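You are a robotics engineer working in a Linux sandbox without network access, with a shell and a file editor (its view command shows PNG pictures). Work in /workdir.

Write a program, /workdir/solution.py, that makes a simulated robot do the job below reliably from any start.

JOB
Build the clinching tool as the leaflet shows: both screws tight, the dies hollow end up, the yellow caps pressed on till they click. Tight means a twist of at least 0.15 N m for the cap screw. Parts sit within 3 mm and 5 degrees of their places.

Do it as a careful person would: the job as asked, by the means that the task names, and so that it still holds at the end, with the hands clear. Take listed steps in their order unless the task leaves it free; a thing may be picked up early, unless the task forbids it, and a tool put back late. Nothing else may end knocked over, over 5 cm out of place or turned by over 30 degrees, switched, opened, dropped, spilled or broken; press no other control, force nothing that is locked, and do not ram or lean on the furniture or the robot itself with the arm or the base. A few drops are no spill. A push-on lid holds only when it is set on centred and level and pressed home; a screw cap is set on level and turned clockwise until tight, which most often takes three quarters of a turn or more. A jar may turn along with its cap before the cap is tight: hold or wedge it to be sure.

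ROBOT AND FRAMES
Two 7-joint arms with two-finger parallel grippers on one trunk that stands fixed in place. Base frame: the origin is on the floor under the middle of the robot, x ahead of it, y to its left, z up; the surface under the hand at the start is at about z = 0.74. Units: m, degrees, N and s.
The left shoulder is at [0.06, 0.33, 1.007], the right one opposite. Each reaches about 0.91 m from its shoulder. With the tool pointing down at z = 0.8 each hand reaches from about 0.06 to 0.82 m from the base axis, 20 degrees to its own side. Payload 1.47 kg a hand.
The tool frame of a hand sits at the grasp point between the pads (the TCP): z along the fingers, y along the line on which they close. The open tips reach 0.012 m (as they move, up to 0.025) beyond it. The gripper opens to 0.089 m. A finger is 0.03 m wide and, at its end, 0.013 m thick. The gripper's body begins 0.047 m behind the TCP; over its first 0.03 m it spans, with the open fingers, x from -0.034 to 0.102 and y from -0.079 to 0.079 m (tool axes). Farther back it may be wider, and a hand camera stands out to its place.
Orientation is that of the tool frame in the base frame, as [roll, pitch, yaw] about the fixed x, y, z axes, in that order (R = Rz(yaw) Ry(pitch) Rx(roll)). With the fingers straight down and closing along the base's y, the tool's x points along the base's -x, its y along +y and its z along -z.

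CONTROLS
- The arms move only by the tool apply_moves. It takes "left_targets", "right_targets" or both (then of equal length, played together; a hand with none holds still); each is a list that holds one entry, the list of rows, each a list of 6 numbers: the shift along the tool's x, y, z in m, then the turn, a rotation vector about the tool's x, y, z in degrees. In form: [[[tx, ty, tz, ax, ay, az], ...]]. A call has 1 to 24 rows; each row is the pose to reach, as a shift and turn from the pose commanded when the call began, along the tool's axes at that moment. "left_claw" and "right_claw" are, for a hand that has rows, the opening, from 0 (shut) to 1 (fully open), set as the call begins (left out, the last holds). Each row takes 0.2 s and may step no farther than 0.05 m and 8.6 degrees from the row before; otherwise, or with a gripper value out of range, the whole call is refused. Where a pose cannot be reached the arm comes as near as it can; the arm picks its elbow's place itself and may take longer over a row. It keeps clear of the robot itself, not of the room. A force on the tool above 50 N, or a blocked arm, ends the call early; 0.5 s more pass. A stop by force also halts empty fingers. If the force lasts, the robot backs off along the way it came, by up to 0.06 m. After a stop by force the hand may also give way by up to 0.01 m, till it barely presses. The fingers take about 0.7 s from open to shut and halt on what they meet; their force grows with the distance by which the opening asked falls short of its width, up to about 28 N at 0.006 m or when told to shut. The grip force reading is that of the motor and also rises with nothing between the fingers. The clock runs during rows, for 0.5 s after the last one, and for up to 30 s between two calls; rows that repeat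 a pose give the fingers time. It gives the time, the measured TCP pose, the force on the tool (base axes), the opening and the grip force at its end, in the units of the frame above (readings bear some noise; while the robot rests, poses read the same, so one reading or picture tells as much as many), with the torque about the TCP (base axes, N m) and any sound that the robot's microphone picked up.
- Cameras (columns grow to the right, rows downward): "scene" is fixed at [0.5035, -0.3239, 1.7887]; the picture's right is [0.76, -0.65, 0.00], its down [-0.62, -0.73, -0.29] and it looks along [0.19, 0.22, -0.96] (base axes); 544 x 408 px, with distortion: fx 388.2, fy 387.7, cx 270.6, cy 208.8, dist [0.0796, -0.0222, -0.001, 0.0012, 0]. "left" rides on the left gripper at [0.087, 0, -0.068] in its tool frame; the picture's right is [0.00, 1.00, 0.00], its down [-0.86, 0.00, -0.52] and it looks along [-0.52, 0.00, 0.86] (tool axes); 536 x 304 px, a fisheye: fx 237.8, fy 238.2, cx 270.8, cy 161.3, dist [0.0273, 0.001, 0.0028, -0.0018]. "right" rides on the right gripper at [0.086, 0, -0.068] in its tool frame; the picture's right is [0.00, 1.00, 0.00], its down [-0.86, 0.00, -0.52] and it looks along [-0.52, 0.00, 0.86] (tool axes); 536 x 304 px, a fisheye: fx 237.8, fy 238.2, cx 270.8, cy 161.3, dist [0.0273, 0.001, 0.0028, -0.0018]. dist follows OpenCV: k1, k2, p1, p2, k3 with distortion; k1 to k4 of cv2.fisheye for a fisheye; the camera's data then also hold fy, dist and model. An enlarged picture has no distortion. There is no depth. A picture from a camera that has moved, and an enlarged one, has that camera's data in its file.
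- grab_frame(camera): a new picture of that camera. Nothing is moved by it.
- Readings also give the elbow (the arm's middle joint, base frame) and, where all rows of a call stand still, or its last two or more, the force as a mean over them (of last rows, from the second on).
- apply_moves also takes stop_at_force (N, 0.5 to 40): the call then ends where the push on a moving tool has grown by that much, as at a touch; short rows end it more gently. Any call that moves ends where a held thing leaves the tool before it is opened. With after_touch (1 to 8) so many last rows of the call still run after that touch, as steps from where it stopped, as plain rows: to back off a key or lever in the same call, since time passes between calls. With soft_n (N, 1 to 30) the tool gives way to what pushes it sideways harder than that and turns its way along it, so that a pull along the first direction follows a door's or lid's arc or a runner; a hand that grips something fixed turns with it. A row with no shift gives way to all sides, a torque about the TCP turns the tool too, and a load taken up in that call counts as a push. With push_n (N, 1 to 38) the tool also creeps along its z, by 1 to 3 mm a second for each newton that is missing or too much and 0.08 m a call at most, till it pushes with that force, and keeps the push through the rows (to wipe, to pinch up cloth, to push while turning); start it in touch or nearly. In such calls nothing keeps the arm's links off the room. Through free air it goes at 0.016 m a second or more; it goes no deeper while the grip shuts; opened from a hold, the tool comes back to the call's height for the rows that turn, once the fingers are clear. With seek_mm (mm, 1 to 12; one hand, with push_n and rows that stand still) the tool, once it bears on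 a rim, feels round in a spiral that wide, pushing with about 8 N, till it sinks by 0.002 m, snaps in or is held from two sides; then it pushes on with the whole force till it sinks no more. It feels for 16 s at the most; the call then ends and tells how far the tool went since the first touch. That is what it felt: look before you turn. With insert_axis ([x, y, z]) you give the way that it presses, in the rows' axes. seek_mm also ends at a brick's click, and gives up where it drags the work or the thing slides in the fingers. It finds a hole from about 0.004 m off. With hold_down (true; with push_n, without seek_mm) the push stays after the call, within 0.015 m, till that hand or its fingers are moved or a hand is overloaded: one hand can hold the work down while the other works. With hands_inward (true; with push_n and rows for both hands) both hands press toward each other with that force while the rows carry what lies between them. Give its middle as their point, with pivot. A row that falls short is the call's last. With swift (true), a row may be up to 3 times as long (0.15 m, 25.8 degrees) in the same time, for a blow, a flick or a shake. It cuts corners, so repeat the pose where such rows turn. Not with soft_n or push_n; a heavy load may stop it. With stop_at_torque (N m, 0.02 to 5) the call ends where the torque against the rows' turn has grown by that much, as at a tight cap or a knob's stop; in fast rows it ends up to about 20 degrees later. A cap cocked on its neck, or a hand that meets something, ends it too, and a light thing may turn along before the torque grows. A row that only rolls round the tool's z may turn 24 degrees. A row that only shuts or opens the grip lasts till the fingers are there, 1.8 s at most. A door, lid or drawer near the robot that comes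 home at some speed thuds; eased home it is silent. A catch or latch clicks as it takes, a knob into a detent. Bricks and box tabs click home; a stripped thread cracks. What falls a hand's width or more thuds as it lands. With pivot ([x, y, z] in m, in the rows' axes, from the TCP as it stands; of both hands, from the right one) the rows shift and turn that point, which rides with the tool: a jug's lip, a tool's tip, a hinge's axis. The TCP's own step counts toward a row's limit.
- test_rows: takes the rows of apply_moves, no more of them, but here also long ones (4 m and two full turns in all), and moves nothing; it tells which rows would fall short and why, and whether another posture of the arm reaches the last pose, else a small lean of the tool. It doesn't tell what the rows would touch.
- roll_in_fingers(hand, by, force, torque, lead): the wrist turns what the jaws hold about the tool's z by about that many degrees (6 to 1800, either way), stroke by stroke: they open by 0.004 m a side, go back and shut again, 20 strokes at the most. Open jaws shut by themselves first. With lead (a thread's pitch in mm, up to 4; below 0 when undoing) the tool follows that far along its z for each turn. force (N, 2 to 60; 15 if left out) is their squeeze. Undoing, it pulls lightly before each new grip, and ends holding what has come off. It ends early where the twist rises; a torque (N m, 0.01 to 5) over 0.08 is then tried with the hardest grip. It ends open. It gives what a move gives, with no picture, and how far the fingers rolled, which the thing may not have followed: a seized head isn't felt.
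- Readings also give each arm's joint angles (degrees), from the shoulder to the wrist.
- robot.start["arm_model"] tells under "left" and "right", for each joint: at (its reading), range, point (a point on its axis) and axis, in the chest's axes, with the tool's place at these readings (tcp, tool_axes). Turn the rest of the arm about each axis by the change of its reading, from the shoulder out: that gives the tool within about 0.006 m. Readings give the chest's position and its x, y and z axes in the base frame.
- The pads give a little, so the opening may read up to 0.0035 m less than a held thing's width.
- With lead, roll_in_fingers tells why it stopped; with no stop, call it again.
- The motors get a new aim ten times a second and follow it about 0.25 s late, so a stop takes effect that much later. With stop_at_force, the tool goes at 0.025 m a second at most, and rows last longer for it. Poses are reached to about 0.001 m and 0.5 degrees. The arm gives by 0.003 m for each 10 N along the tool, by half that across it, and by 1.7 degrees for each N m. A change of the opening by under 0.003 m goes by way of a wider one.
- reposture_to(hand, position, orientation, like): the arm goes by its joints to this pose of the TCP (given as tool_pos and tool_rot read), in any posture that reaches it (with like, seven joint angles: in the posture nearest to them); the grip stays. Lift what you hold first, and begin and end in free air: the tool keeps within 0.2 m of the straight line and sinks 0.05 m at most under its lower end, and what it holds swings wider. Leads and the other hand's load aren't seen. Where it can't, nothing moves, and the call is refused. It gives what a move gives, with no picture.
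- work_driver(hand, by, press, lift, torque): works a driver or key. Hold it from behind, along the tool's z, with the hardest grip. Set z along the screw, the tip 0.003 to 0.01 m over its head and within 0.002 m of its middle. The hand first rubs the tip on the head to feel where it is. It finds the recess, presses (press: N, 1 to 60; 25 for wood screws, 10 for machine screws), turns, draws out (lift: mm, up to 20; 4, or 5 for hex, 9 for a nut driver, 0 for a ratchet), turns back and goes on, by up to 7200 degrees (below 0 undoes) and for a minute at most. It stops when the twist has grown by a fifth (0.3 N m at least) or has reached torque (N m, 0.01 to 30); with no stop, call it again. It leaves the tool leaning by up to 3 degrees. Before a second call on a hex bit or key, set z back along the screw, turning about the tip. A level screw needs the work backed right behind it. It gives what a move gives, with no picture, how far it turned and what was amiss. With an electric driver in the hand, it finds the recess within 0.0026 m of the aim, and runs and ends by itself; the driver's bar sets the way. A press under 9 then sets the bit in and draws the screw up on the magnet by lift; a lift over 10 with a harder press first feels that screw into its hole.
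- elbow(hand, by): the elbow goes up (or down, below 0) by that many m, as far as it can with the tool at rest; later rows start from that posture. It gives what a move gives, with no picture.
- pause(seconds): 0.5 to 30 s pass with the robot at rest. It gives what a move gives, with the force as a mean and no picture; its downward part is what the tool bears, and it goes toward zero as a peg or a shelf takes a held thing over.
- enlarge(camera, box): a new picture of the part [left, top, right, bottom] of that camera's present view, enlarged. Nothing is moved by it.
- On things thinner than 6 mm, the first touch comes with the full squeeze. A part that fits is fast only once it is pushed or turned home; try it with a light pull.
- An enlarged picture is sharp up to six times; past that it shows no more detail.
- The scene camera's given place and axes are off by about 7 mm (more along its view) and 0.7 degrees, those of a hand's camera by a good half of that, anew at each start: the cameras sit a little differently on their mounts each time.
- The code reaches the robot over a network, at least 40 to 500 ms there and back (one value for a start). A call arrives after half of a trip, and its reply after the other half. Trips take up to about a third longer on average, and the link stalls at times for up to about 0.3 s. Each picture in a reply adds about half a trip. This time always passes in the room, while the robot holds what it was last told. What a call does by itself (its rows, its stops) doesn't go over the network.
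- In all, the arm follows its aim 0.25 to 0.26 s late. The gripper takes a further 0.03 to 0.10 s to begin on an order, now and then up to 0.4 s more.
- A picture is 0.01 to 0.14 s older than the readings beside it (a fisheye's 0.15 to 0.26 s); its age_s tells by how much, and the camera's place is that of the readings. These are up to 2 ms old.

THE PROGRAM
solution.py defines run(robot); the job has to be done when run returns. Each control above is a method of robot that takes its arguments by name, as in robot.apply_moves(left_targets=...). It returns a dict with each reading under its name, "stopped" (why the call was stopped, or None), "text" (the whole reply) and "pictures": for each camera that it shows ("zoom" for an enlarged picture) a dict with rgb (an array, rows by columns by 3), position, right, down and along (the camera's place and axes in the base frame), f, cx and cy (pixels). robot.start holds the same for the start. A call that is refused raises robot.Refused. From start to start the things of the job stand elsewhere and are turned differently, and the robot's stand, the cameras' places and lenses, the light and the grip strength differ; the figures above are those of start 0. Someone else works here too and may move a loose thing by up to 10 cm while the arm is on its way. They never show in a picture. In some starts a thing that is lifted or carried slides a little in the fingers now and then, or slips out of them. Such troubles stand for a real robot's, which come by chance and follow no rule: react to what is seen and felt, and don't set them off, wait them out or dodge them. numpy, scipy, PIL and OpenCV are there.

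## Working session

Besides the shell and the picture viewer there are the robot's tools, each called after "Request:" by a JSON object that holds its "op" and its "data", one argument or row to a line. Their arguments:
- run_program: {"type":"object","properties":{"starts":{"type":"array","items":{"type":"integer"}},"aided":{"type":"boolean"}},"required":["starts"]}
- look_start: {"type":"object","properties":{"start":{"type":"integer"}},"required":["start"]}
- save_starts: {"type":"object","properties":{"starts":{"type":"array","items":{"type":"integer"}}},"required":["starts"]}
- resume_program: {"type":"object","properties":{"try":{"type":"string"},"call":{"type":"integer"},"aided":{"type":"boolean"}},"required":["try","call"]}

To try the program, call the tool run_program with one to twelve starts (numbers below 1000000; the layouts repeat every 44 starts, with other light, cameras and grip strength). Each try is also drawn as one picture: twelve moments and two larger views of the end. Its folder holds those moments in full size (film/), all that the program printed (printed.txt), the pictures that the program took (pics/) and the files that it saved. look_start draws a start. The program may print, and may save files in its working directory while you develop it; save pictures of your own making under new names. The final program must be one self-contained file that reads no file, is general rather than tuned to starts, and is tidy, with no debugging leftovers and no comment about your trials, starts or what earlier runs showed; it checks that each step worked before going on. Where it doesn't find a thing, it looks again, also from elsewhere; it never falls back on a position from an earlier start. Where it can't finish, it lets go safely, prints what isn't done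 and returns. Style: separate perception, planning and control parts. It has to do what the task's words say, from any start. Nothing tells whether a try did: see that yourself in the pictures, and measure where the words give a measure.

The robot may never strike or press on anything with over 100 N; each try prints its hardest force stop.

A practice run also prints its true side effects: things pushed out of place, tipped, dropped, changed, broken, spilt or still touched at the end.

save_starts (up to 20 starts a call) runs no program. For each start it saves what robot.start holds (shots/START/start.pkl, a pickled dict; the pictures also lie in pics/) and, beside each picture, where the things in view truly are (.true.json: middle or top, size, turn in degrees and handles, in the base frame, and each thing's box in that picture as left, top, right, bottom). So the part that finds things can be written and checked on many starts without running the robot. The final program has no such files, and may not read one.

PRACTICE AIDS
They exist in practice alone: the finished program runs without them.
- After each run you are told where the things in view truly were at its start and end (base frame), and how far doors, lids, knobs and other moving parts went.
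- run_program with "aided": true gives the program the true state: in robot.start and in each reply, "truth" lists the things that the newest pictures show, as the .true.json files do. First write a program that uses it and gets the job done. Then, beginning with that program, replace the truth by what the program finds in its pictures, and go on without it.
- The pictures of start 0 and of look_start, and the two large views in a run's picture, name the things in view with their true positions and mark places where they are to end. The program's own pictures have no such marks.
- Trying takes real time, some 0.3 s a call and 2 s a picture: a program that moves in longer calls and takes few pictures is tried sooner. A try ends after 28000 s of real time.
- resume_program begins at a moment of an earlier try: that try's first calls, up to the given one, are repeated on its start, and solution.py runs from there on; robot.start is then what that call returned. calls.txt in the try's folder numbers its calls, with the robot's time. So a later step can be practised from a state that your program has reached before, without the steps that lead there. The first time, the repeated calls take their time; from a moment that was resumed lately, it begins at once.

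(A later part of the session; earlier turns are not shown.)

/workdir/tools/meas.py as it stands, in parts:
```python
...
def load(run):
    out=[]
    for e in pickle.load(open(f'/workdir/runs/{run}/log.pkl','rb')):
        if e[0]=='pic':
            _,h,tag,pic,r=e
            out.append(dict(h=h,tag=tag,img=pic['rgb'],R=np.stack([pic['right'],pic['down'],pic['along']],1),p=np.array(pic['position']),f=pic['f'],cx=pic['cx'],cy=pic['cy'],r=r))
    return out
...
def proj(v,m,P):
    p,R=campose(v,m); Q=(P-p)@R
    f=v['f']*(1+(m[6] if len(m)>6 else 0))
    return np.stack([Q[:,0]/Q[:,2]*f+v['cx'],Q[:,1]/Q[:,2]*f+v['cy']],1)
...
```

View /workdir/tmp/a.png

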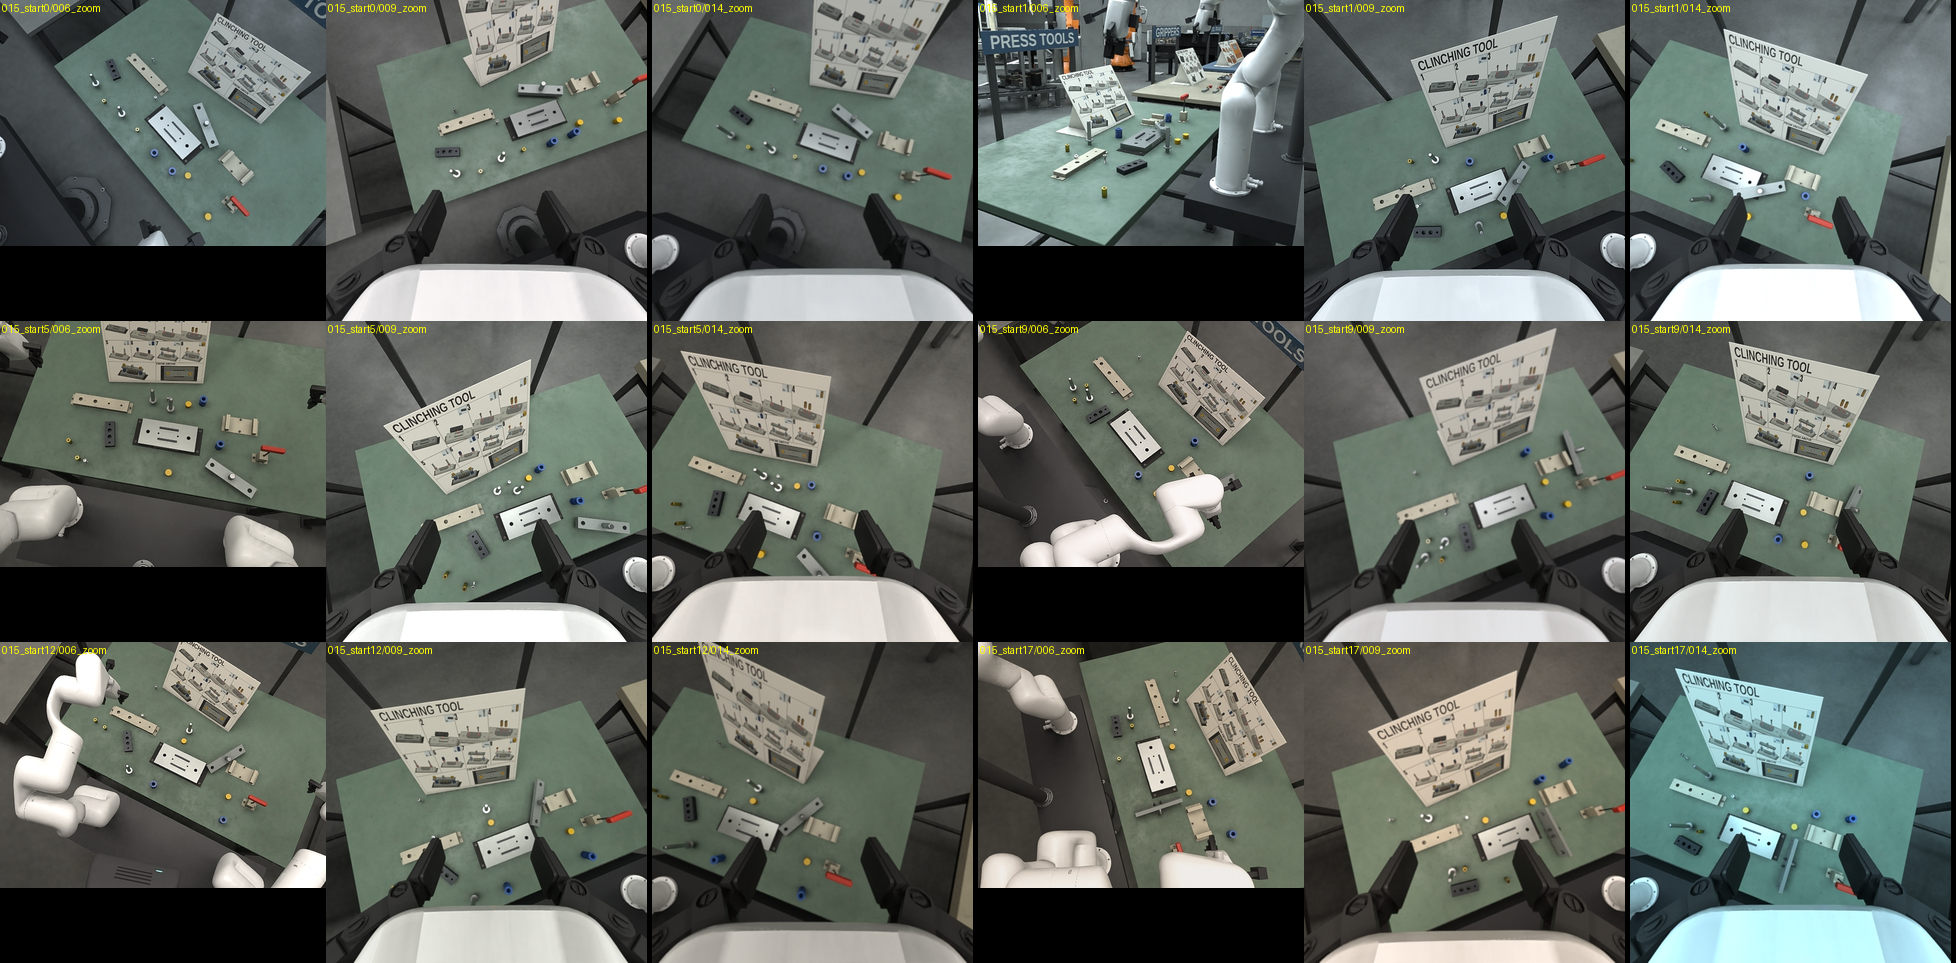

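```bash
cd /workdir; python - <<'E'
import sys,glob; sys.path.insert(0,'tools')
from meas import *
import json
for s in (0,1,2,3,5,6,7,9,12,13,17,19):
    V=load(f'015_start{s}')
    line=f'{s:2d} '
    for v in (V[1],V[3]):
        im=v['img'].astype(float); w=np.median(im[480:520,220:320].reshape(-1,3),0)
        X,Y=np.meshgrid(np.arange(.55,.75,.01),np.arange(-.4,.4,.01)); uv=proj(v,np.zeros(6),np.c_[X.ravel(),Y.ravel(),X.ravel()*0+.74]).astype(int)
        uv=uv[((uv>=0)&(uv<536)).all(1)]; c=im[uv[:,1],uv[:,0]]; g=c[:,1]*2/(c[:,0]+c[:,2]); t=np.median(c[g>np.median(g)],0)
        q=t/w; n=np.median(np.abs(im[480:520,220:320,1]-cv2.GaussianBlur(im,(0,0),3)[480:520,220:320,1]))*1.48
        line+=f'W{w.astype(int)} T{t.astype(int)} rel {np.log(q[0]/q[1]):.2f} {np.log(q[2]/q[1]):.2f} n{n:.1f} | '
    print(line)
print(V[1]['f'],V[1]['cx'],V[1]['cy'],V[2]['f'],V[0]['f'],V[0]['cx'],V[0]['cy'],V[0]['img'].shape)
# leaflet board corners from truth
V=load('015_start5'); c=np.array([0.758,0.11,0.74]); R=Rot.from_euler('z',-81,degrees=True).as_matrix()
ims=[]
for v in (V[1],V[3]):
    im=v['img'][...,::-1].copy()
    for P in ([[-.21,-.0965,0],[.21,-.0965,0],[.21,.04,.265],[-.21,.04,.265]],[[-.21,-.0965,0],[.21,-.0965,0],[.21,.0965,0],[-.21,.0965,0]]):
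        cv2.polylines(im,[proj(v,np.zeros(6),np.array(P)@R.T+c).round().astype(np.int32)],True,(0,0,255))
    ims.append(im)
ims.append(cv2.resize(load('015_start1')[0]['img'][80:260,110:290,::-1],(536,536),interpolation=cv2.INTER_CUBIC))
cv2.imwrite('tmp/a.png',np.hstack(ims))
E
```

```text
 0 W[245 242 242] T[111 129 115] rel -0.16 -0.11 n0.8 | W[210 215 218] T[ 97 117 106] rel -0.16 -0.11 n0.8 | 
 1 W[225 236 244] T[ 95 118 108] rel -0.17 -0.12 n0.9 | W[255 255 255] T[115 144 134] rel -0.22 -0.07 n0.4 | 
 2 W[247 238 237] T[106 118 103] rel -0.14 -0.13 n1.2 | W[255 255 255] T[134 153 133] rel -0.13 -0.14 n0.6 | 
 3 W[189 188 188] T[84 98 87] rel -0.16 -0.12 n0.8 | W[212 209 208] T[100 114 100] rel -0.15 -0.13 n1.1 | 
 5 W[255 255 255] T[120 142 124] rel -0.17 -0.14 n0.6 | W[233 228 221] T[109 123 105] rel -0.14 -0.13 n0.9 | 
 6 W[210 210 205] T[ 89 105  90] rel -0.17 -0.13 n0.8 | W[188 191 192] T[ 84 100  88] rel -0.16 -0.13 n0.8 | 
 7 W[197 200 206] T[ 91 108  99] rel -0.16 -0.12 n0.8 | W[218 214 215] T[106 121 108] rel -0.15 -0.12 n0.9 | 
 9 W[224 223 224] T[107 124 109] rel -0.15 -0.13 n1.1 | W[224 229 228] T[107 128 111] rel -0.16 -0.14 n0.8 | 
12 W[216 217 209] T[106 124 105] rel -0.15 -0.13 n0.9 | W[183 178 171] T[ 90 103  86] rel -0.16 -0.14 n1.1 | 
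13 W[157 163 160] T[114 137 121] rel -0.15 -0.11 n6.3 | W[226 236 241] T[109 135 121] rel -0.17 -0.13 n0.9 | 
17 W[237 224 211] T[122 133 110] rel -0.14 -0.13 n3.5 | W[196 255 255] T[ 97 147 142] rel -0.15 -0.03 n0.6 | 
19 W[209 218 221] T[ 98 120 107] rel -0.16 -0.13 n0.8 | W[211 214 212] T[100 119 103] rel -0.16 -0.14 n0.8 | 
199.1 269.7 285.2 339.1 467.3 270.9 209.1 (410, 544, 3)
```

View /workdir/tmp/a.png

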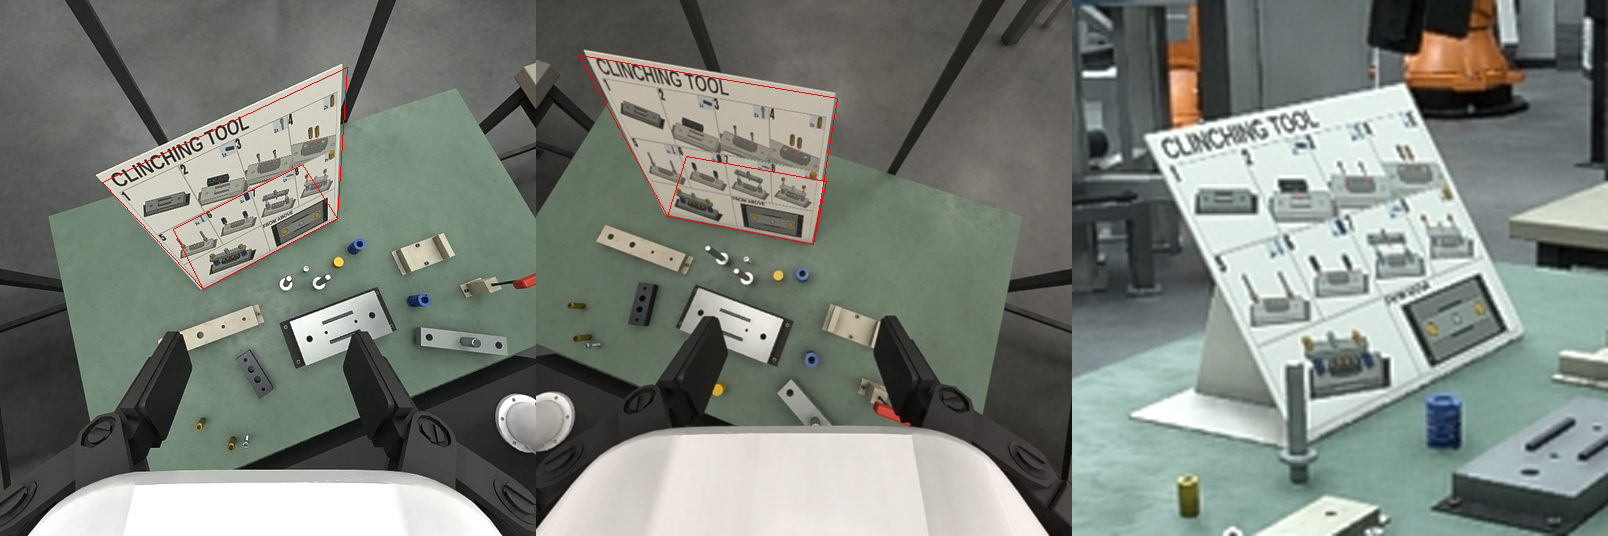

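```bash
mkdir -p /workdir/src; cd /workdir; cat > src/a_geometry.py <<'E'
"""Builds the clinching tool with two arms and their hand cameras.

The file has five parts: geometry, models of the things, perception, planning and control.
Lengths are in metres and angles in degrees. A pose is a 4 x 4 matrix in the base frame, and
most functions also take stacks of poses.
"""
from dataclasses import dataclass, field
from functools import cached_property, lru_cache

import cv2
import numpy as np
from scipy.spatial import cKDTree
from scipy.spatial.transform import Rotation

# ======================================================================================
# Geometry
# ======================================================================================

UP = np.array([0.0, 0.0, 1.0])


def rotation(vectors):
    """Rotation matrices of rotation vectors given in degrees."""
    vectors = np.array(vectors, float)
    matrices = Rotation.from_rotvec(vectors.reshape(-1, 3), degrees=True).as_matrix()
    return matrices.reshape(vectors.shape[:-1] + (3, 3))


def rotation_vector(matrices):
    vectors = Rotation.from_matrix(matrices.reshape(-1, 3, 3)).as_rotvec(degrees=True)
    return vectors.reshape(matrices.shape[:-1])


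def frame(position=(0, 0, 0), axes=np.eye(3)):
    position, axes = np.asarray(position, float), np.asarray(axes, float)
    pose = np.zeros(np.broadcast_shapes(position.shape[:-1], axes.shape[:-2]) + (4, 4))
    pose[..., :3, :3], pose[..., :3, 3], pose[..., 3, 3] = axes, position, 1
    return pose


def turn(axis, degrees):
    """Poses that only turn about 'x', 'y' or 'z'."""
    return frame(axes=rotation(np.multiply.outer(degrees, np.eye(3)["xyz".index(axis)])))


def origin(pose):
    return pose[..., :3, 3]


def axes(pose):
    return pose[..., :3, :3]


def z_axis(pose):
    return pose[..., :3, 2]


def inverse(pose):
    back = axes(pose).swapaxes(-1, -2)
    return frame(-(back @ origin(pose)[..., None])[..., 0], back)


def mapped(pose, points):
    """Points given in a pose's own axes, in the frame that the pose is given in."""
    points = np.asarray(points, float)
    if points.ndim == 1:
        return axes(pose) @ points + origin(pose)
    return points @ axes(pose).swapaxes(-1, -2) + origin(pose)[..., None, :]


def shifted(pose, shift):
    return frame(origin(pose) + shift, axes(pose))


def twisted(pose, twist, about):
    """A pose shifted by twist[:3] and turned by twist[3:] about a point."""
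    spin = rotation(twist[..., 3:])
    return frame(about + twist[..., :3] + spin @ (origin(pose) - about), spin @ axes(pose))


def unit(vectors):
    return vectors / (np.linalg.norm(vectors, axis=-1, keepdims=True) + 1e-12)


def angle(a, b):
    return np.degrees(np.arccos(np.clip(np.sum(unit(a) * unit(b), -1), -1, 1)))


def swing(a, b):
    """Rotation vectors of the shortest turns that take direction a to direction b."""
    return unit(np.cross(a, b)) * angle(a, b)[..., None]


def heading(vectors):
    return np.degrees(np.arctan2(vectors[..., 1], vectors[..., 0]))


def wrapped(degrees):
    return (degrees + 180) % 360 - 180


def ticks(length, spacing, least=1):
    """Evenly spread fractions of a length, about a spacing apart."""
    count = max(least, round(length / spacing))
    return (np.arange(count) + 0.5) / count


def circle(radius, spacing):
    """Unit vectors round the z axis."""
    phase = 2 * np.pi * ticks(2 * np.pi * radius, spacing, 14)
    return np.stack([np.cos(phase), np.sin(phase), 0 * phase], 1)


def rows_of(*columns):
    """Samples as one array of (sample, quantity, xyz)."""
    return np.stack(np.broadcast_arrays(*columns), 1)


class Box:
    """A solid between two corners, optionally moved as a whole."""

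    def __init__(self, low, high, pose=frame()):
        self.half = np.abs(np.subtract(high, low)) / 2
        self.pose = pose @ frame(np.add(low, high) / 2)
        self.back = inverse(self.pose)
        signs = np.array([[x, y, z] for x in (-1, 1) for y in (-1, 1) for z in (-1, 1)])
        self.hull = mapped(self.pose, signs * self.half)

    def _placed(self, samples):
        samples = np.concatenate(samples) @ axes(self.pose).T
        samples[:, 0] += origin(self.pose)
        return samples

    def creases(self, spacing):
        """Samples of the edges: place, direction and the normals of the two faces."""
        samples = []
        for i in range(3):
            along, first, second = np.roll(np.eye(3), -i, 0)
            run = np.outer(2 * ticks(2 * self.half[i], spacing) - 1, along)
            samples += [rows_of((run + a + b) * self.half, along, a, b)
                        for a in (first, -first) for b in (second, -second)]
        return self._placed(samples)

    def skin(self, spacing):
        """Samples of the faces: place and normal."""
        samples = []
        for i in range(3):
            normal, first, second = np.roll(np.eye(3), -i, 0)
            u, v = np.meshgrid(*(2 * ticks(2 * self.half @ side, spacing) - 1 for side in (first, second)))
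            sheet = np.outer(u, first) + np.outer(v, second)
            samples += [rows_of((sheet + n) * self.half, n) for n in (normal, -normal)]
        return self._placed(samples)

    def distance(self, points):
        beyond = np.abs(mapped(self.back, points)) - self.half
        return np.linalg.norm(np.maximum(beyond, 0), axis=-1) + np.minimum(beyond.max(-1), 0)

    def crossing(self, points, eye, shrink):
        """Where the lines from the points to the eye enter and leave the solid."""
        points = mapped(self.back, points)
        rays = mapped(self.back, eye) - points + 1e-12
        ends = (np.array([[[-1]], [[1]]]) * (self.half - shrink) - points) / rays
        return ends.min(0).max(1), ends.max(0).min(1)


class Cylinder:
    """A solid round a line that is parallel to z."""

    def __init__(self, radius, bottom, top, x=0.0):
        self.radius, self.bottom, self.top = radius, bottom, top
        self.foot = np.array([x, 0.0, 0.0])
        self.hull = np.concatenate([self._ring(z, circle(radius, 0.006)) for z in (bottom, top)])

    def _ring(self, z, outward):
        return self.foot + z * UP + self.radius * outward

    def _heights(self, spacing):
        return self.bottom + (self.top - self.bottom) * ticks(self.top - self.bottom, spacing)

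    def creases(self, spacing):
        out = circle(self.radius, spacing)
        return np.concatenate([rows_of(self._ring(z, out), np.cross(UP, out), out, face)
                               for z, face in ((self.bottom, -UP), (self.top, UP))])

    def flanks(self, spacing):
        """Points of the axis, each with a signed radius: the side on which its outline lies."""
        return [[*(self.foot + z * UP), side * self.radius] for z in self._heights(spacing) for side in (-1, 1)]

    def skin(self, spacing):
        out = circle(self.radius, spacing)
        wall = [rows_of(self._ring(z, out), out) for z in self._heights(spacing)]
        ends = [rows_of(self._ring(z, 0.8 * out), face) for z, face in ((self.bottom, -UP), (self.top, UP))]
        return np.concatenate(wall + ends)

    def crossing(self, points, eye, shrink):
        rays = eye - points + 1e-12
        flat, off = rays[:, :2], (points - self.foot)[:, :2]
        a, b = np.sum(flat * flat, 1), np.sum(flat * off, 1)
        root = np.sqrt(np.maximum(b * b - a * (np.sum(off * off, 1) - (self.radius - shrink) ** 2), 0))
        ends = (np.array([[self.bottom + shrink], [self.top - shrink]]) - points[:, 2]) / rays[:, 2]
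        return np.maximum((-b - root) / a, ends.min(0)), np.minimum((-b + root) / a, ends.max(0))


class Shape:
    """Solids, and the rims of holes in them: (radius, x, z, +1 if it opens upward or -1)."""

    def __init__(self, solids, rims=()):
        self.solids = solids
        self.hull = np.concatenate([solid.hull for solid in solids])
        self.centre = (self.hull.min(0) + self.hull.max(0)) / 2
        self.radius = np.linalg.norm(self.hull - self.centre, axis=1).max()
        spacing = max(self.radius / 20, 0.0015)
        creases = [solid.creases(spacing) for solid in solids]
        for radius, x, z, facing in rims:
            out = circle(radius, spacing)
            creases.append(rows_of([x, 0, z] + radius * out, np.cross(UP, out), facing * UP, facing * UP))
        self.creases = np.concatenate(creases)
        flanks = [row for solid in solids if isinstance(solid, Cylinder) for row in solid.flanks(spacing)]
        self.flanks = np.reshape(flanks, (-1, 4))
        self._spacing = max(self.radius / 18, 0.003)

    @cached_property
    def skin(self):
        return np.concatenate([solid.skin(self._spacing) for solid in self.solids])

    @cached_property
    def cloud(self):
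        """Points all over the surface, for keeping clear of it."""
        return np.concatenate([self.skin[:, 0]] + [s.creases(self._spacing)[:, 0] for s in self.solids])

    def outline(self, eyes, every=1):
        """The edges as seen from each eye: places, directions and whether they face it."""
        creases, flanks = self.creases[::every], self.flanks[::every]
        facing = [eyes @ creases[:, k].T > np.sum(creases[:, k] * creases[:, 0], 1) for k in (2, 3)]
        toward = (eyes[:, None] - flanks[:, :3]) * [1, 1, 0]
        reach = np.linalg.norm(toward, axis=-1, keepdims=True) + 1e-9
        sine = np.minimum(np.abs(flanks[:, 3:]) / reach, 1)
        aside = toward[..., [1, 0, 2]] * [-1, 1, 0] * np.sqrt(1 - sine ** 2) * np.sign(flanks[:, 3:])
        sides = flanks[:, :3] + (toward * sine + aside) * np.abs(flanks[:, 3:]) / reach
        points = np.concatenate([np.broadcast_to(creases[:, 0], (len(eyes), len(creases), 3)), sides], 1)
        directions = np.concatenate([creases[:, 1], np.tile(UP, (len(flanks), 1))])
        return points, directions, np.concatenate([facing[0] | facing[1], sine[..., 0] < 0.7], 1)

    def hides(self, points, eye):
        hidden = np.zeros(len(points), bool)
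        for solid in self.solids:
            enter, leave = solid.crossing(points, eye, 0.0002)
            hidden |= (leave > np.maximum(enter, 0) + 1e-9) & (enter < 1)
        return hidden


E
cat > src/b_models.py <<'E'
# ======================================================================================
# Models of the things
# ======================================================================================

TABLE, GREY, BEIGE, YELLOW, BLUE, RED = range(6)
TABLE_HEIGHT = 0.74


def slab(length, width, bottom, top, x=0.0, y=0.0):
    return Box((x - length / 2, y - width / 2, bottom), (x + length / 2, y + width / 2, top))


def bores(radius, xs, *faces):
    return [(radius, x, z, facing) for x in xs for z, facing in faces]


def both(x):
    return -x, x


@dataclass(eq=False)
class Kind:
    """A sort of thing. Its own z points up as it sits in the finished tool."""
    name: str
    shape: Shape
    colours: tuple
    rolls: tuple = (0,)         # the turns about its own x at which it can rest
    period: int = 180           # the turn about its own z that leaves it the same; 0 if it is round
    count: int = 1
    loose: bool = True


@dataclass(eq=False)
class Thing:
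    kind: Kind
    pose: np.ndarray
    fitted: bool = False        # it is in its place in the tool

    @property
    def centre(self):
        return mapped(self.pose, self.kind.shape.centre)


BASE_TOP, BLOCK_HEIGHT = 0.025, 0.018
SCREW_X, DIE_X, PILLAR_X = 0.040, 0.014, 0.084

BASE = Kind("base", Shape(
    [slab(0.28, 0.12, 0, 0.003), slab(0.23, 0.11, 0.003, BASE_TOP)]
    + [slab(0.08, 0.008, BASE_TOP, 0.031, y=y) for y in both(0.0244)],
    bores(0.0081, both(PILLAR_X), (BASE_TOP, 1)) + bores(0.004, both(SCREW_X), (BASE_TOP, 1))),
    (GREY,), loose=False)
LEAFLET = Kind("leaflet", Shape(
    [slab(0.42, 0.19, 0, 0.003),
     Box((-0.21, 0, 0), (0.21, 0.003, 0.305), frame((0, -0.0965, 0.0015)) @ turn("x", -30))]),
    (BEIGE, GREY), period=360, loose=False)
RACK = Kind("rack", Shape([slab(0.262, 0.049, 0, 0.003), slab(0.23, 0.049, 0.003, 0.02)]), (BEIGE,), loose=False)
REST = Kind("rest", Shape([slab(0.15, 0.068, 0, 0.003)] + [slab(0.016, 0.065, 0.003, 0.025, x) for x in both(0.056)]),
            (BEIGE,), loose=False)
HOLDER = Kind("key holder", Shape([slab(0.063, 0.032, 0, 0.003), slab(0.03, 0.03, 0.003, 0.045)],
                                  bores(0.0042, [0], (0.045, 1))), (BEIGE,), loose=False)
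KEY = Kind("hex key", Shape([Cylinder(0.0033, 0, 0.116), slab(0.084, 0.018, 0.116, 0.134)]), (RED,), (0, 87))
BLOCK = Kind("die block", Shape(
    [slab(0.108, 0.04, 0, BLOCK_HEIGHT)],
    bores(0.0044, both(SCREW_X), (0, -1), (BLOCK_HEIGHT, 1)) + bores(0.0083, both(DIE_X), (0, -1), (BLOCK_HEIGHT, 1))),
    (GREY,), (0, 90))
SCREW = Kind("cap screw", Shape([Cylinder(0.0038, 0, 0.024), Cylinder(0.0065, 0.024, 0.032)],
                                bores(0.0036, [0], (0.032, 1))), (GREY,), (0, 83, 180), 0, 2)
DIE = Kind("die", Shape([Cylinder(0.008, 0, 0.03)], bores(0.0045, [0], (0.03, 1))), (YELLOW,), (0, 90, 180), 0, 2)
PILLAR = Kind("pillar", Shape([Cylinder(0.008, 0, 0.02), Cylinder(0.016, 0.02, 0.025), Cylinder(0.008, 0.025, 0.0965),
                               Cylinder(0.005, 0.103, 0.104)]), (GREY,), (0, 96), 0, 2)
SPRING = Kind("spring", Shape([Cylinder(0.0155, 0, 0.044)], bores(0.0086, [0], (0, -1), (0.044, 1))),
              (BLUE,), (0, 90), 0, 2)
PLATE = Kind("punch plate", Shape(
    [slab(0.208, 0.044, 0, 0.016), Cylinder(0.011, 0.016, 0.046)]
    + [Cylinder(0.0053, -0.006, 0, x) for x in both(DIE_X)] + [Cylinder(0.0025, -0.014, -0.006, x) for x in both(DIE_X)],
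    bores(0.0085, both(PILLAR_X), (0, -1), (0.016, 1))), (GREY,), (0, 36, 90, 111))
CAP = Kind("cap", Shape([Cylinder(0.013, 0, 0.0195)], bores(0.008, [0], (0, -1))), (YELLOW,), (0, 90, 180), 0, 2)


# The gripper, in the tool's axes.
FULL_GAP, PAD_WIDTH, PAD_LENGTH = 0.0889, 0.03, 0.04
CAMERA_PLACE = np.array([0.0865, 0.0, -0.0678])


def fingertip(gap):
    """How far the tips reach beyond the TCP at an opening."""
    return np.sqrt(0.055 ** 2 - (gap / 2 - 0.0089) ** 2) - 0.03


@lru_cache(maxsize=None)
def gripper(gap):
    half, tip = gap / 2, fingertip(gap)
    fingers = [Box((-0.015, s * half, tip - PAD_LENGTH), (0.015, s * (half + 0.013), tip)) for s in both(1)]
    knuckles = [Box((-0.016, s * half, -0.047), (0.016, s * (half + 0.033), tip - PAD_LENGTH)) for s in both(1)]
    body = [slab(0.072, 0.11, -0.16, -0.047), slab(0.016, 0.162, -0.09, -0.045), slab(0.09, 0.09, -0.3, -0.16),
            slab(0.057, 0.04, -0.122, -0.08, x=-0.0285)]
    camera = [slab(0.085, 0.036, -0.13, -0.06, x=0.0725)]
    return fingers + knuckles + body + camera


@lru_cache(maxsize=None)
def gripper_in_view(gap):
    return Kind("gripper", Shape(gripper(gap)[:6]), (GREY,), loose=False)


E
cat > src/c_perception.py <<'E'
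# ======================================================================================
# Perception: fits the models' edges to the pictures of the hand cameras
# ======================================================================================

TABLE_TINT = np.array([0.856, 1.0, 0.882], np.float32)      # the bench's green under white light


class Camera:
    """What has been learnt about one hand's camera."""

    def __init__(self):
        self.mount = frame()        # its true pose, seen from its stated one
        self.balance = None         # gains that take out its colour cast


class View:
    """An enlarged picture, with the pose and opening of the hand that took it."""

    def __init__(self, picture, camera, tool, gap):
        self.camera, self.tool = camera, tool
        self.focal, self.middle = picture["f"], np.array([picture["cx"], picture["cy"]])
        left, _, right = np.linalg.svd(np.stack([picture[k] for k in ("right", "down", "along")], 1))
        self.stated = frame(mapped(tool, CAMERA_PLACE), left @ right)
        self.fingers = Thing(gripper_in_view(round(gap, 3)), tool)
        self.image = cv2.GaussianBlur(np.asarray(picture["rgb"], np.float32), (0, 0), 0.8)
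        self.size = np.array(self.image.shape[1::-1])
        self._fields = {}
        if camera.balance is None:
            camera.balance = TABLE_TINT / self._table_colour()

    @property
    def pose(self):
        return self.stated @ self.camera.mount

    def project(self, points):
        seen = mapped(inverse(self.pose), points)
        return seen[..., :2] / np.maximum(seen[..., 2:], 1e-3) * self.focal + self.middle

    def contains(self, pixels, margin=3):
        return np.all((pixels >= margin) & (pixels < self.size - 1 - margin), -1)

    def at(self, layer, pixels):
        index = np.clip(pixels + 0.5, 0, self.size - 1).astype(np.int32)
        return layer[index[..., 1], index[..., 0]]

    def on_plane(self, pixels, height):
        rays = np.c_[(pixels - self.middle) / self.focal, np.ones(len(pixels))] @ axes(self.pose).T
        return origin(self.pose) + rays * (height - self.pose[2, 3]) / np.minimum(rays[:, 2:], -1e-3)

    def _table_colour(self):
        x, y = np.meshgrid(np.arange(0.45, 0.85, 0.01), np.arange(-0.45, 0.45, 0.01))
        pixels = self.project(np.c_[x.ravel(), y.ravel(), np.full(x.size, TABLE_HEIGHT)])
        colours = self.at(self.image, pixels[self.contains(pixels)]) + 1
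        green = colours[:, 1] / (colours[:, 0] + colours[:, 2])
        colour = np.median(colours[green > np.median(green)], 0)
        return colour / colour[1]

    @cached_property
    def labels(self):
        """The colour class of every pixel."""
        red, green, blue = cv2.split(np.log(self.image * self.camera.balance + 6))
        warm, cool = red - green, blue - green
        labels = np.full(warm.shape, GREY, np.uint8)
        labels[(warm < -0.065) & (cool < -0.045)] = TABLE
        labels[(warm > 0) & (warm - cool > 0.085)] = BEIGE
        labels[(cool < -0.45) & (warm > -0.15)] = YELLOW
        labels[(cool > 0.18) & (cool - warm > 0.35)] = BLUE
        labels[(warm > 0.6) & (cool > -0.5)] = RED
        labels[self.image.max(2) > 250] &= np.uint8(255)
        return labels

    @cached_property
    def edges(self):
        """Thin edges: how sure each is, and the cosine and sine of twice its normal's angle."""
        shade = np.sqrt(self.image + 10) * 20
        dx, dy = (cv2.Sobel(shade, cv2.CV_32F, *order, scale=1 / 8) for order in ((1, 0), (0, 1)))
        cosine, sine = np.mean(dx * dx - dy * dy, 2), np.mean(2 * dx * dy, 2)
        power = np.hypot(cosine, sine) + 1e-6
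        normal = np.arctan2(sine, cosine) / 2
        rows, columns = np.indices(power.shape, np.float32)
        beside = [cv2.remap(power, columns + s * np.cos(normal), rows + s * np.sin(normal), cv2.INTER_LINEAR)
                  for s in both(1)]
        floor = max(2.0, 5 * np.sqrt(np.median(power)))
        sure = np.where((power > np.maximum(*beside)) & (power > floor ** 2 / 4), power / (power + floor ** 2), 0)
        return np.dstack([sure, sure * cosine / power, sure * sine / power]).astype(np.float32)

    def field(self, blur):
        """The edges' directions, smeared so that a near miss still scores."""
        if blur not in self._fields:
            self._fields[blur] = cv2.GaussianBlur(self.edges[..., 1:], (0, 0), blur) * np.float32(2.3 * blur)
        return self._fields[blur]

    def silhouette(self, things, grow=0):
        mask = np.zeros(self.image.shape[:2], np.uint8)
        for thing in things:
            for solid in thing.kind.shape.solids:
                corners = np.clip(self.project(mapped(thing.pose, solid.hull)), -20000, 20000)
                cv2.fillConvexPoly(mask, cv2.convexHull(np.round(corners).astype(np.int32)), 1)
        return cv2.dilate(mask, np.ones((2 * grow + 1,) * 2, np.uint8)) > 0

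    def sees(self, points, things):
        """Which points are in the picture and hidden neither by the things nor by the fingers."""
        seen = self.contains(self.project(points))
        eye, middle = origin(self.pose), points.mean(0)
        spread = np.linalg.norm(points - middle, axis=1).max()
        for thing in [self.fingers, *things]:
            along = np.clip((thing.centre - middle) @ (eye - middle) / np.sum((eye - middle) ** 2), 0, 1)
            if np.linalg.norm(thing.centre - middle - along * (eye - middle)) < thing.kind.shape.radius + spread:
                back = inverse(thing.pose)
                seen[seen] = ~thing.kind.shape.hides(mapped(back, points[seen]), mapped(back, eye))
        return seen

    def outline(self, thing, others):
        """The visible edge points of a thing, their pixels, and the edges' normals there."""
        eye = mapped(inverse(thing.pose), origin(self.pose))
        points, directions, facing = thing.kind.shape.outline(eye[None])
        points, directions = mapped(thing.pose, points[0]), directions @ axes(thing.pose).T
        keep = facing[0] & (np.abs(angle(directions, points - origin(self.pose)) - 90) < 75)
        if keep.any():
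            keep[keep] = self.sees(points[keep], [thing, *others])
        pixels = self.project(points[keep])
        along = unit(self.project(points[keep] + 1e-4 * directions[keep]) - pixels)
        return points[keep], pixels, along[:, ::-1] * [-1, 1]

    def nearest_edges(self, pixels, normals, reach):
        """How far along each normal the likeliest edge lies, and how sure that edge is."""
        steps = np.arange(-reach - 1, reach + 1.1, 0.5)
        lines = pixels[:, None] + steps[:, None] * normals[:, None]
        along = normals[:, None, ::-1] * [-1, 1]
        profile = sum(cv2.remap(self.image, (lines + k * along).astype(np.float32), None, cv2.INTER_LINEAR,
                                borderMode=cv2.BORDER_REPLICATE) for k in (-1.5, 0, 1.5)) / 3
        slope = np.linalg.norm(profile[:, 2:] - profile[:, :-2], axis=2)
        before, here, after, steps = slope[:, :-2], slope[:, 1:-1], slope[:, 2:], steps[2:-2]
        merit = ((here >= before) & (here > after)) * np.sqrt(here) * np.exp(-0.5 * (steps / (0.8 * reach)) ** 2)
        best = np.arange(len(pixels)), merit.argmax(1)
        bend = np.minimum(before[best] - 2 * here[best] + after[best], -1e-6)
        offsets = steps[best[1]] + np.clip(0.25 * (before[best] - after[best]) / bend, -0.5, 0.5)
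        return offsets, (merit[best] > 0) * here[best] ** 2 / (here[best] ** 2 + 3.5 ** 2)


def rough_scores(kind, poses, views, blur, samples=60):
    """How well each of many poses matches the pictures' edges, with nothing taken as hidden."""
    every = max(1, (len(kind.shape.creases) + len(kind.shape.flanks)) // samples) | 1
    total, count = np.zeros(len(poses)), np.zeros(len(poses))
    centres = mapped(poses, kind.shape.centre)
    for view in views:
        margin = -0.5 * kind.shape.radius * view.focal / np.linalg.norm(centres.mean(0) - origin(view.pose))
        within = np.flatnonzero(view.contains(view.project(centres), margin))
        for chunk in np.array_split(within, len(within) // 1000 + 1):
            local = inverse(view.pose) @ poses[chunk]
            points, directions, facing = kind.shape.outline(origin(inverse(local)), every)
            points, directions = mapped(local, points), directions @ axes(local).swapaxes(1, 2)
            flat = points[..., :2] / np.maximum(points[..., 2:], 1e-3)
            dx, dy = np.moveaxis(directions[..., :2] - flat * directions[..., 2:], -1, 0)
            pixels = flat * view.focal + view.middle
            facing &= view.contains(pixels)
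            cosine, sine = np.moveaxis(view.at(view.field(blur), pixels), -1, 0)
            agree = (cosine * (dy * dy - dx * dx) - sine * 2 * dx * dy) / (dx * dx + dy * dy + 0.02)
            total[chunk] += np.sum(np.minimum(agree, 1) * facing, 1)
            count[chunk] += facing.sum(1)
    return total / (count + 0.2 * samples)


def climb(thing, views, spread, basis=np.eye(3), blurs=(5, 5, 3, 3, 1.5)):
    """Moves a thing to the best of random nearby poses, in ever smaller steps."""
    chance = np.random.default_rng(0)
    for step, blur in enumerate(blurs):
        twists = chance.normal(size=(400, 6)) * spread * 0.6 ** step
        twists[0] = 0
        poses = twisted(thing.pose, (twists.reshape(-1, 2, 3) @ basis.T).reshape(-1, 6), thing.centre)
        thing.pose = poses[np.argmax(rough_scores(thing.kind, poses, views, blur, 100))]


def refine(thing, views, others, spread, basis=np.eye(3), reaches=(5, 3, 2, 2)):
    """Fits a thing's pose to the edges. It is expected within the spread (three shifts and three
    turns along the basis) of where it was. Returns the information that the edges hold on it."""
    weight = np.kron(np.eye(2), basis) / np.asarray(spread)
    prior, moved, information = weight @ weight.T, np.zeros(6), np.zeros((6, 6))
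    for reach in reaches:
        slopes, offsets, sure = [], [], []
        for view in views:
            points, pixels, normals = view.outline(thing, others)
            if len(points):
                seen = mapped(inverse(view.pose), points)
                pull = np.c_[normals, -np.sum(normals * seen[:, :2], 1) / seen[:, 2]] * view.focal / seen[:, 2:]
                pull = pull @ axes(view.pose).T
                slopes.append(np.c_[pull, np.radians(np.cross(points - thing.centre, pull))])
                for found, values in zip((offsets, sure), view.nearest_edges(pixels, normals, reach)):
                    found.append(values)
        if not slopes:
            break
        slopes, offsets, sure = map(np.concatenate, (slopes, offsets, sure))
        step = np.zeros(6)
        for scale in np.array([3, 2, 1, 1, 1]) * max(0.35, reach / 6):
            trust = sure / (1 + ((offsets - slopes @ step) / scale) ** 2)
            information = slopes.T @ (slopes * trust[:, None])
            step = np.linalg.solve(information + prior, slopes.T @ (trust * offsets) - prior @ moved)
        thing.pose, moved = twisted(thing.pose, step, thing.centre), moved + step
    return information


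def quality(thing, views, others):
    """From 0 to 1: how well the pictures bear a thing out. None if they hardly show its place."""
    shape, found, tinted = thing.kind.shape, [], []
    for view in views:
        points, pixels, normals = view.outline(thing, others)
        if len(points):
            slack = max(1.0, 0.0004 * view.focal / np.linalg.norm(thing.centre - origin(view.pose)))
            doubled = np.stack([normals[:, 0] ** 2 - normals[:, 1] ** 2, 2 * normals[:, 0] * normals[:, 1]], 1)
            near = view.at(view.edges, pixels[:, None] + np.linspace(-slack, slack, 5)[:, None] * normals[:, None])
            agree = np.sum(near[..., 1:] * doubled[:, None], -1)
            found.append(np.max(np.where(agree > 0.6 * near[..., 0], near[..., 0], 0), 1))
            skin = mapped(thing.pose, shape.skin[:, 0])
            skin = skin[angle(shape.skin[:, 1] @ axes(thing.pose).T, origin(view.pose) - skin) < 70]
            labels = view.at(view.labels, view.project(skin[view.sees(skin, [thing, *others])]))
            tinted.append(np.isin(labels, thing.kind.colours) + 0.4 * (labels == TABLE) * (GREY in thing.kind.colours))
    if sum(map(len, found)) < 0.12 * len(shape.creases) or not sum(map(len, tinted)):
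        return None
    return np.concatenate(found).mean() * min(1, np.concatenate(tinted).mean() / 0.55)


E
cat > tools/dev.py <<'E'
import sys,glob,pickle,json,time,types
import numpy as np, cv2
sys.path.insert(0,'/workdir/tools')
def source(): return ''.join(open(f).read() for f in sorted(glob.glob('/workdir/src/*.py')))
open('/workdir/tmp/sol.py','w').write(source())
sys.path.insert(0,'/workdir/tmp')
import sol as S
from scipy.spatial.transform import Rotation as Rot
np.set_printoptions(precision=4,suppress=True,linewidth=170)
def tool(r,h): return S.frame(r[h+'_tool_pos'],Rot.from_euler('xyz',r[h+'_tool_rot'],degrees=True).as_matrix())
def oldviews(run,cams=None):
    cams=cams or {h:S.Camera() for h in ('left','right')}; out=[]
    for e in pickle.load(open(f'/workdir/runs/{run}/log.pkl','rb')):
        if e[0]=='pic' and e[1]!='scene':
            _,h,tag,pic,r=e; v=S.View(pic,cams[h],tool(r,h),r[h+'_finger_gap']); v.tag=tag; v.h=h; out.append(v)
    return out
PAL=np.array([[0,90,0],[160,160,160],[150,200,255],[0,255,255],[255,60,0],[0,0,255]],np.uint8)
def pic(v,things=(),sc=1,others=None):
    im=cv2.resize(np.clip(255*(v.image[...,::-1]/255)**0.8,0,255).astype(np.uint8),None,fx=sc,fy=sc,interpolation=cv2.INTER_CUBIC if sc>1 else cv2.INTER_AREA)
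    for t in things:
        for u in v.outline(t,[o for o in (things if others is None else others) if o is not t])[1]:
            a,b=np.round((u+0.5)*sc-0.5).astype(int)
            if sc>=2: cv2.circle(im,(a,b),1,(255,0,255),-1)
            else: im[min(b,im.shape[0]-1),min(a,im.shape[1]-1)]=(255,0,255)
    return im
def crop(v,t,things=(),size=260,pad=1.4):
    c=v.project(t.centre); r=int(max(12,pad*t.kind.shape.radius*v.focal/np.linalg.norm(t.centre-S.origin(v.pose)))); sc=size/(2*r)
    M=np.array([[sc,0,size/2-c[0]*sc],[0,sc,size/2-c[1]*sc]])
    im=cv2.warpAffine(np.clip(255*(v.image[...,::-1]/255)**0.8,0,255).astype(np.uint8),M,(size,size),flags=cv2.INTER_CUBIC)
    for u in v.outline(t,[o for o in things if o is not t])[1]: cv2.circle(im,tuple(np.round(M@[*u,1]).astype(int)),1,(255,0,255),-1)
    return im
def sheet(ims,cols,name='/workdir/tmp/a.png'):
    ims=list(ims)
    while len(ims)%cols: ims.append(ims[0]*0)
    cv2.imwrite(name,np.vstack([np.hstack(ims[i:i+cols]) for i in range(0,len(ims),cols)]))
def truth(s):
    th={}
    for c in ['scene','left','right']:
        for t in json.load(open(f'/workdir/shots/{s}/pics/000_{c}.true.json'))['things']: th[(t['name'],tuple(t['centre']))]=t
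    return list(th.values())
E
cat > tmp/t.py <<'E'
exec(open('/workdir/tools/dev.py').read())
ims=[]
for s,i in ((0,3),(17,3),(17,1),(12,3)):
    v=oldviews(f'015_start{s}')[i]
    ims+=[pic(v,sc=.8),cv2.resize(PAL[v.labels],None,fx=.8,fy=.8),cv2.resize(cv2.cvtColor((v.edges[...,0]*255).astype(np.uint8),cv2.COLOR_GRAY2BGR),None,fx=.8,fy=.8,interpolation=cv2.INTER_AREA)]
sheet([ims[k*3+j] for j in range(3) for k in range(4)],4)
E
python tmp/t.py
```

```text
(no output)
```

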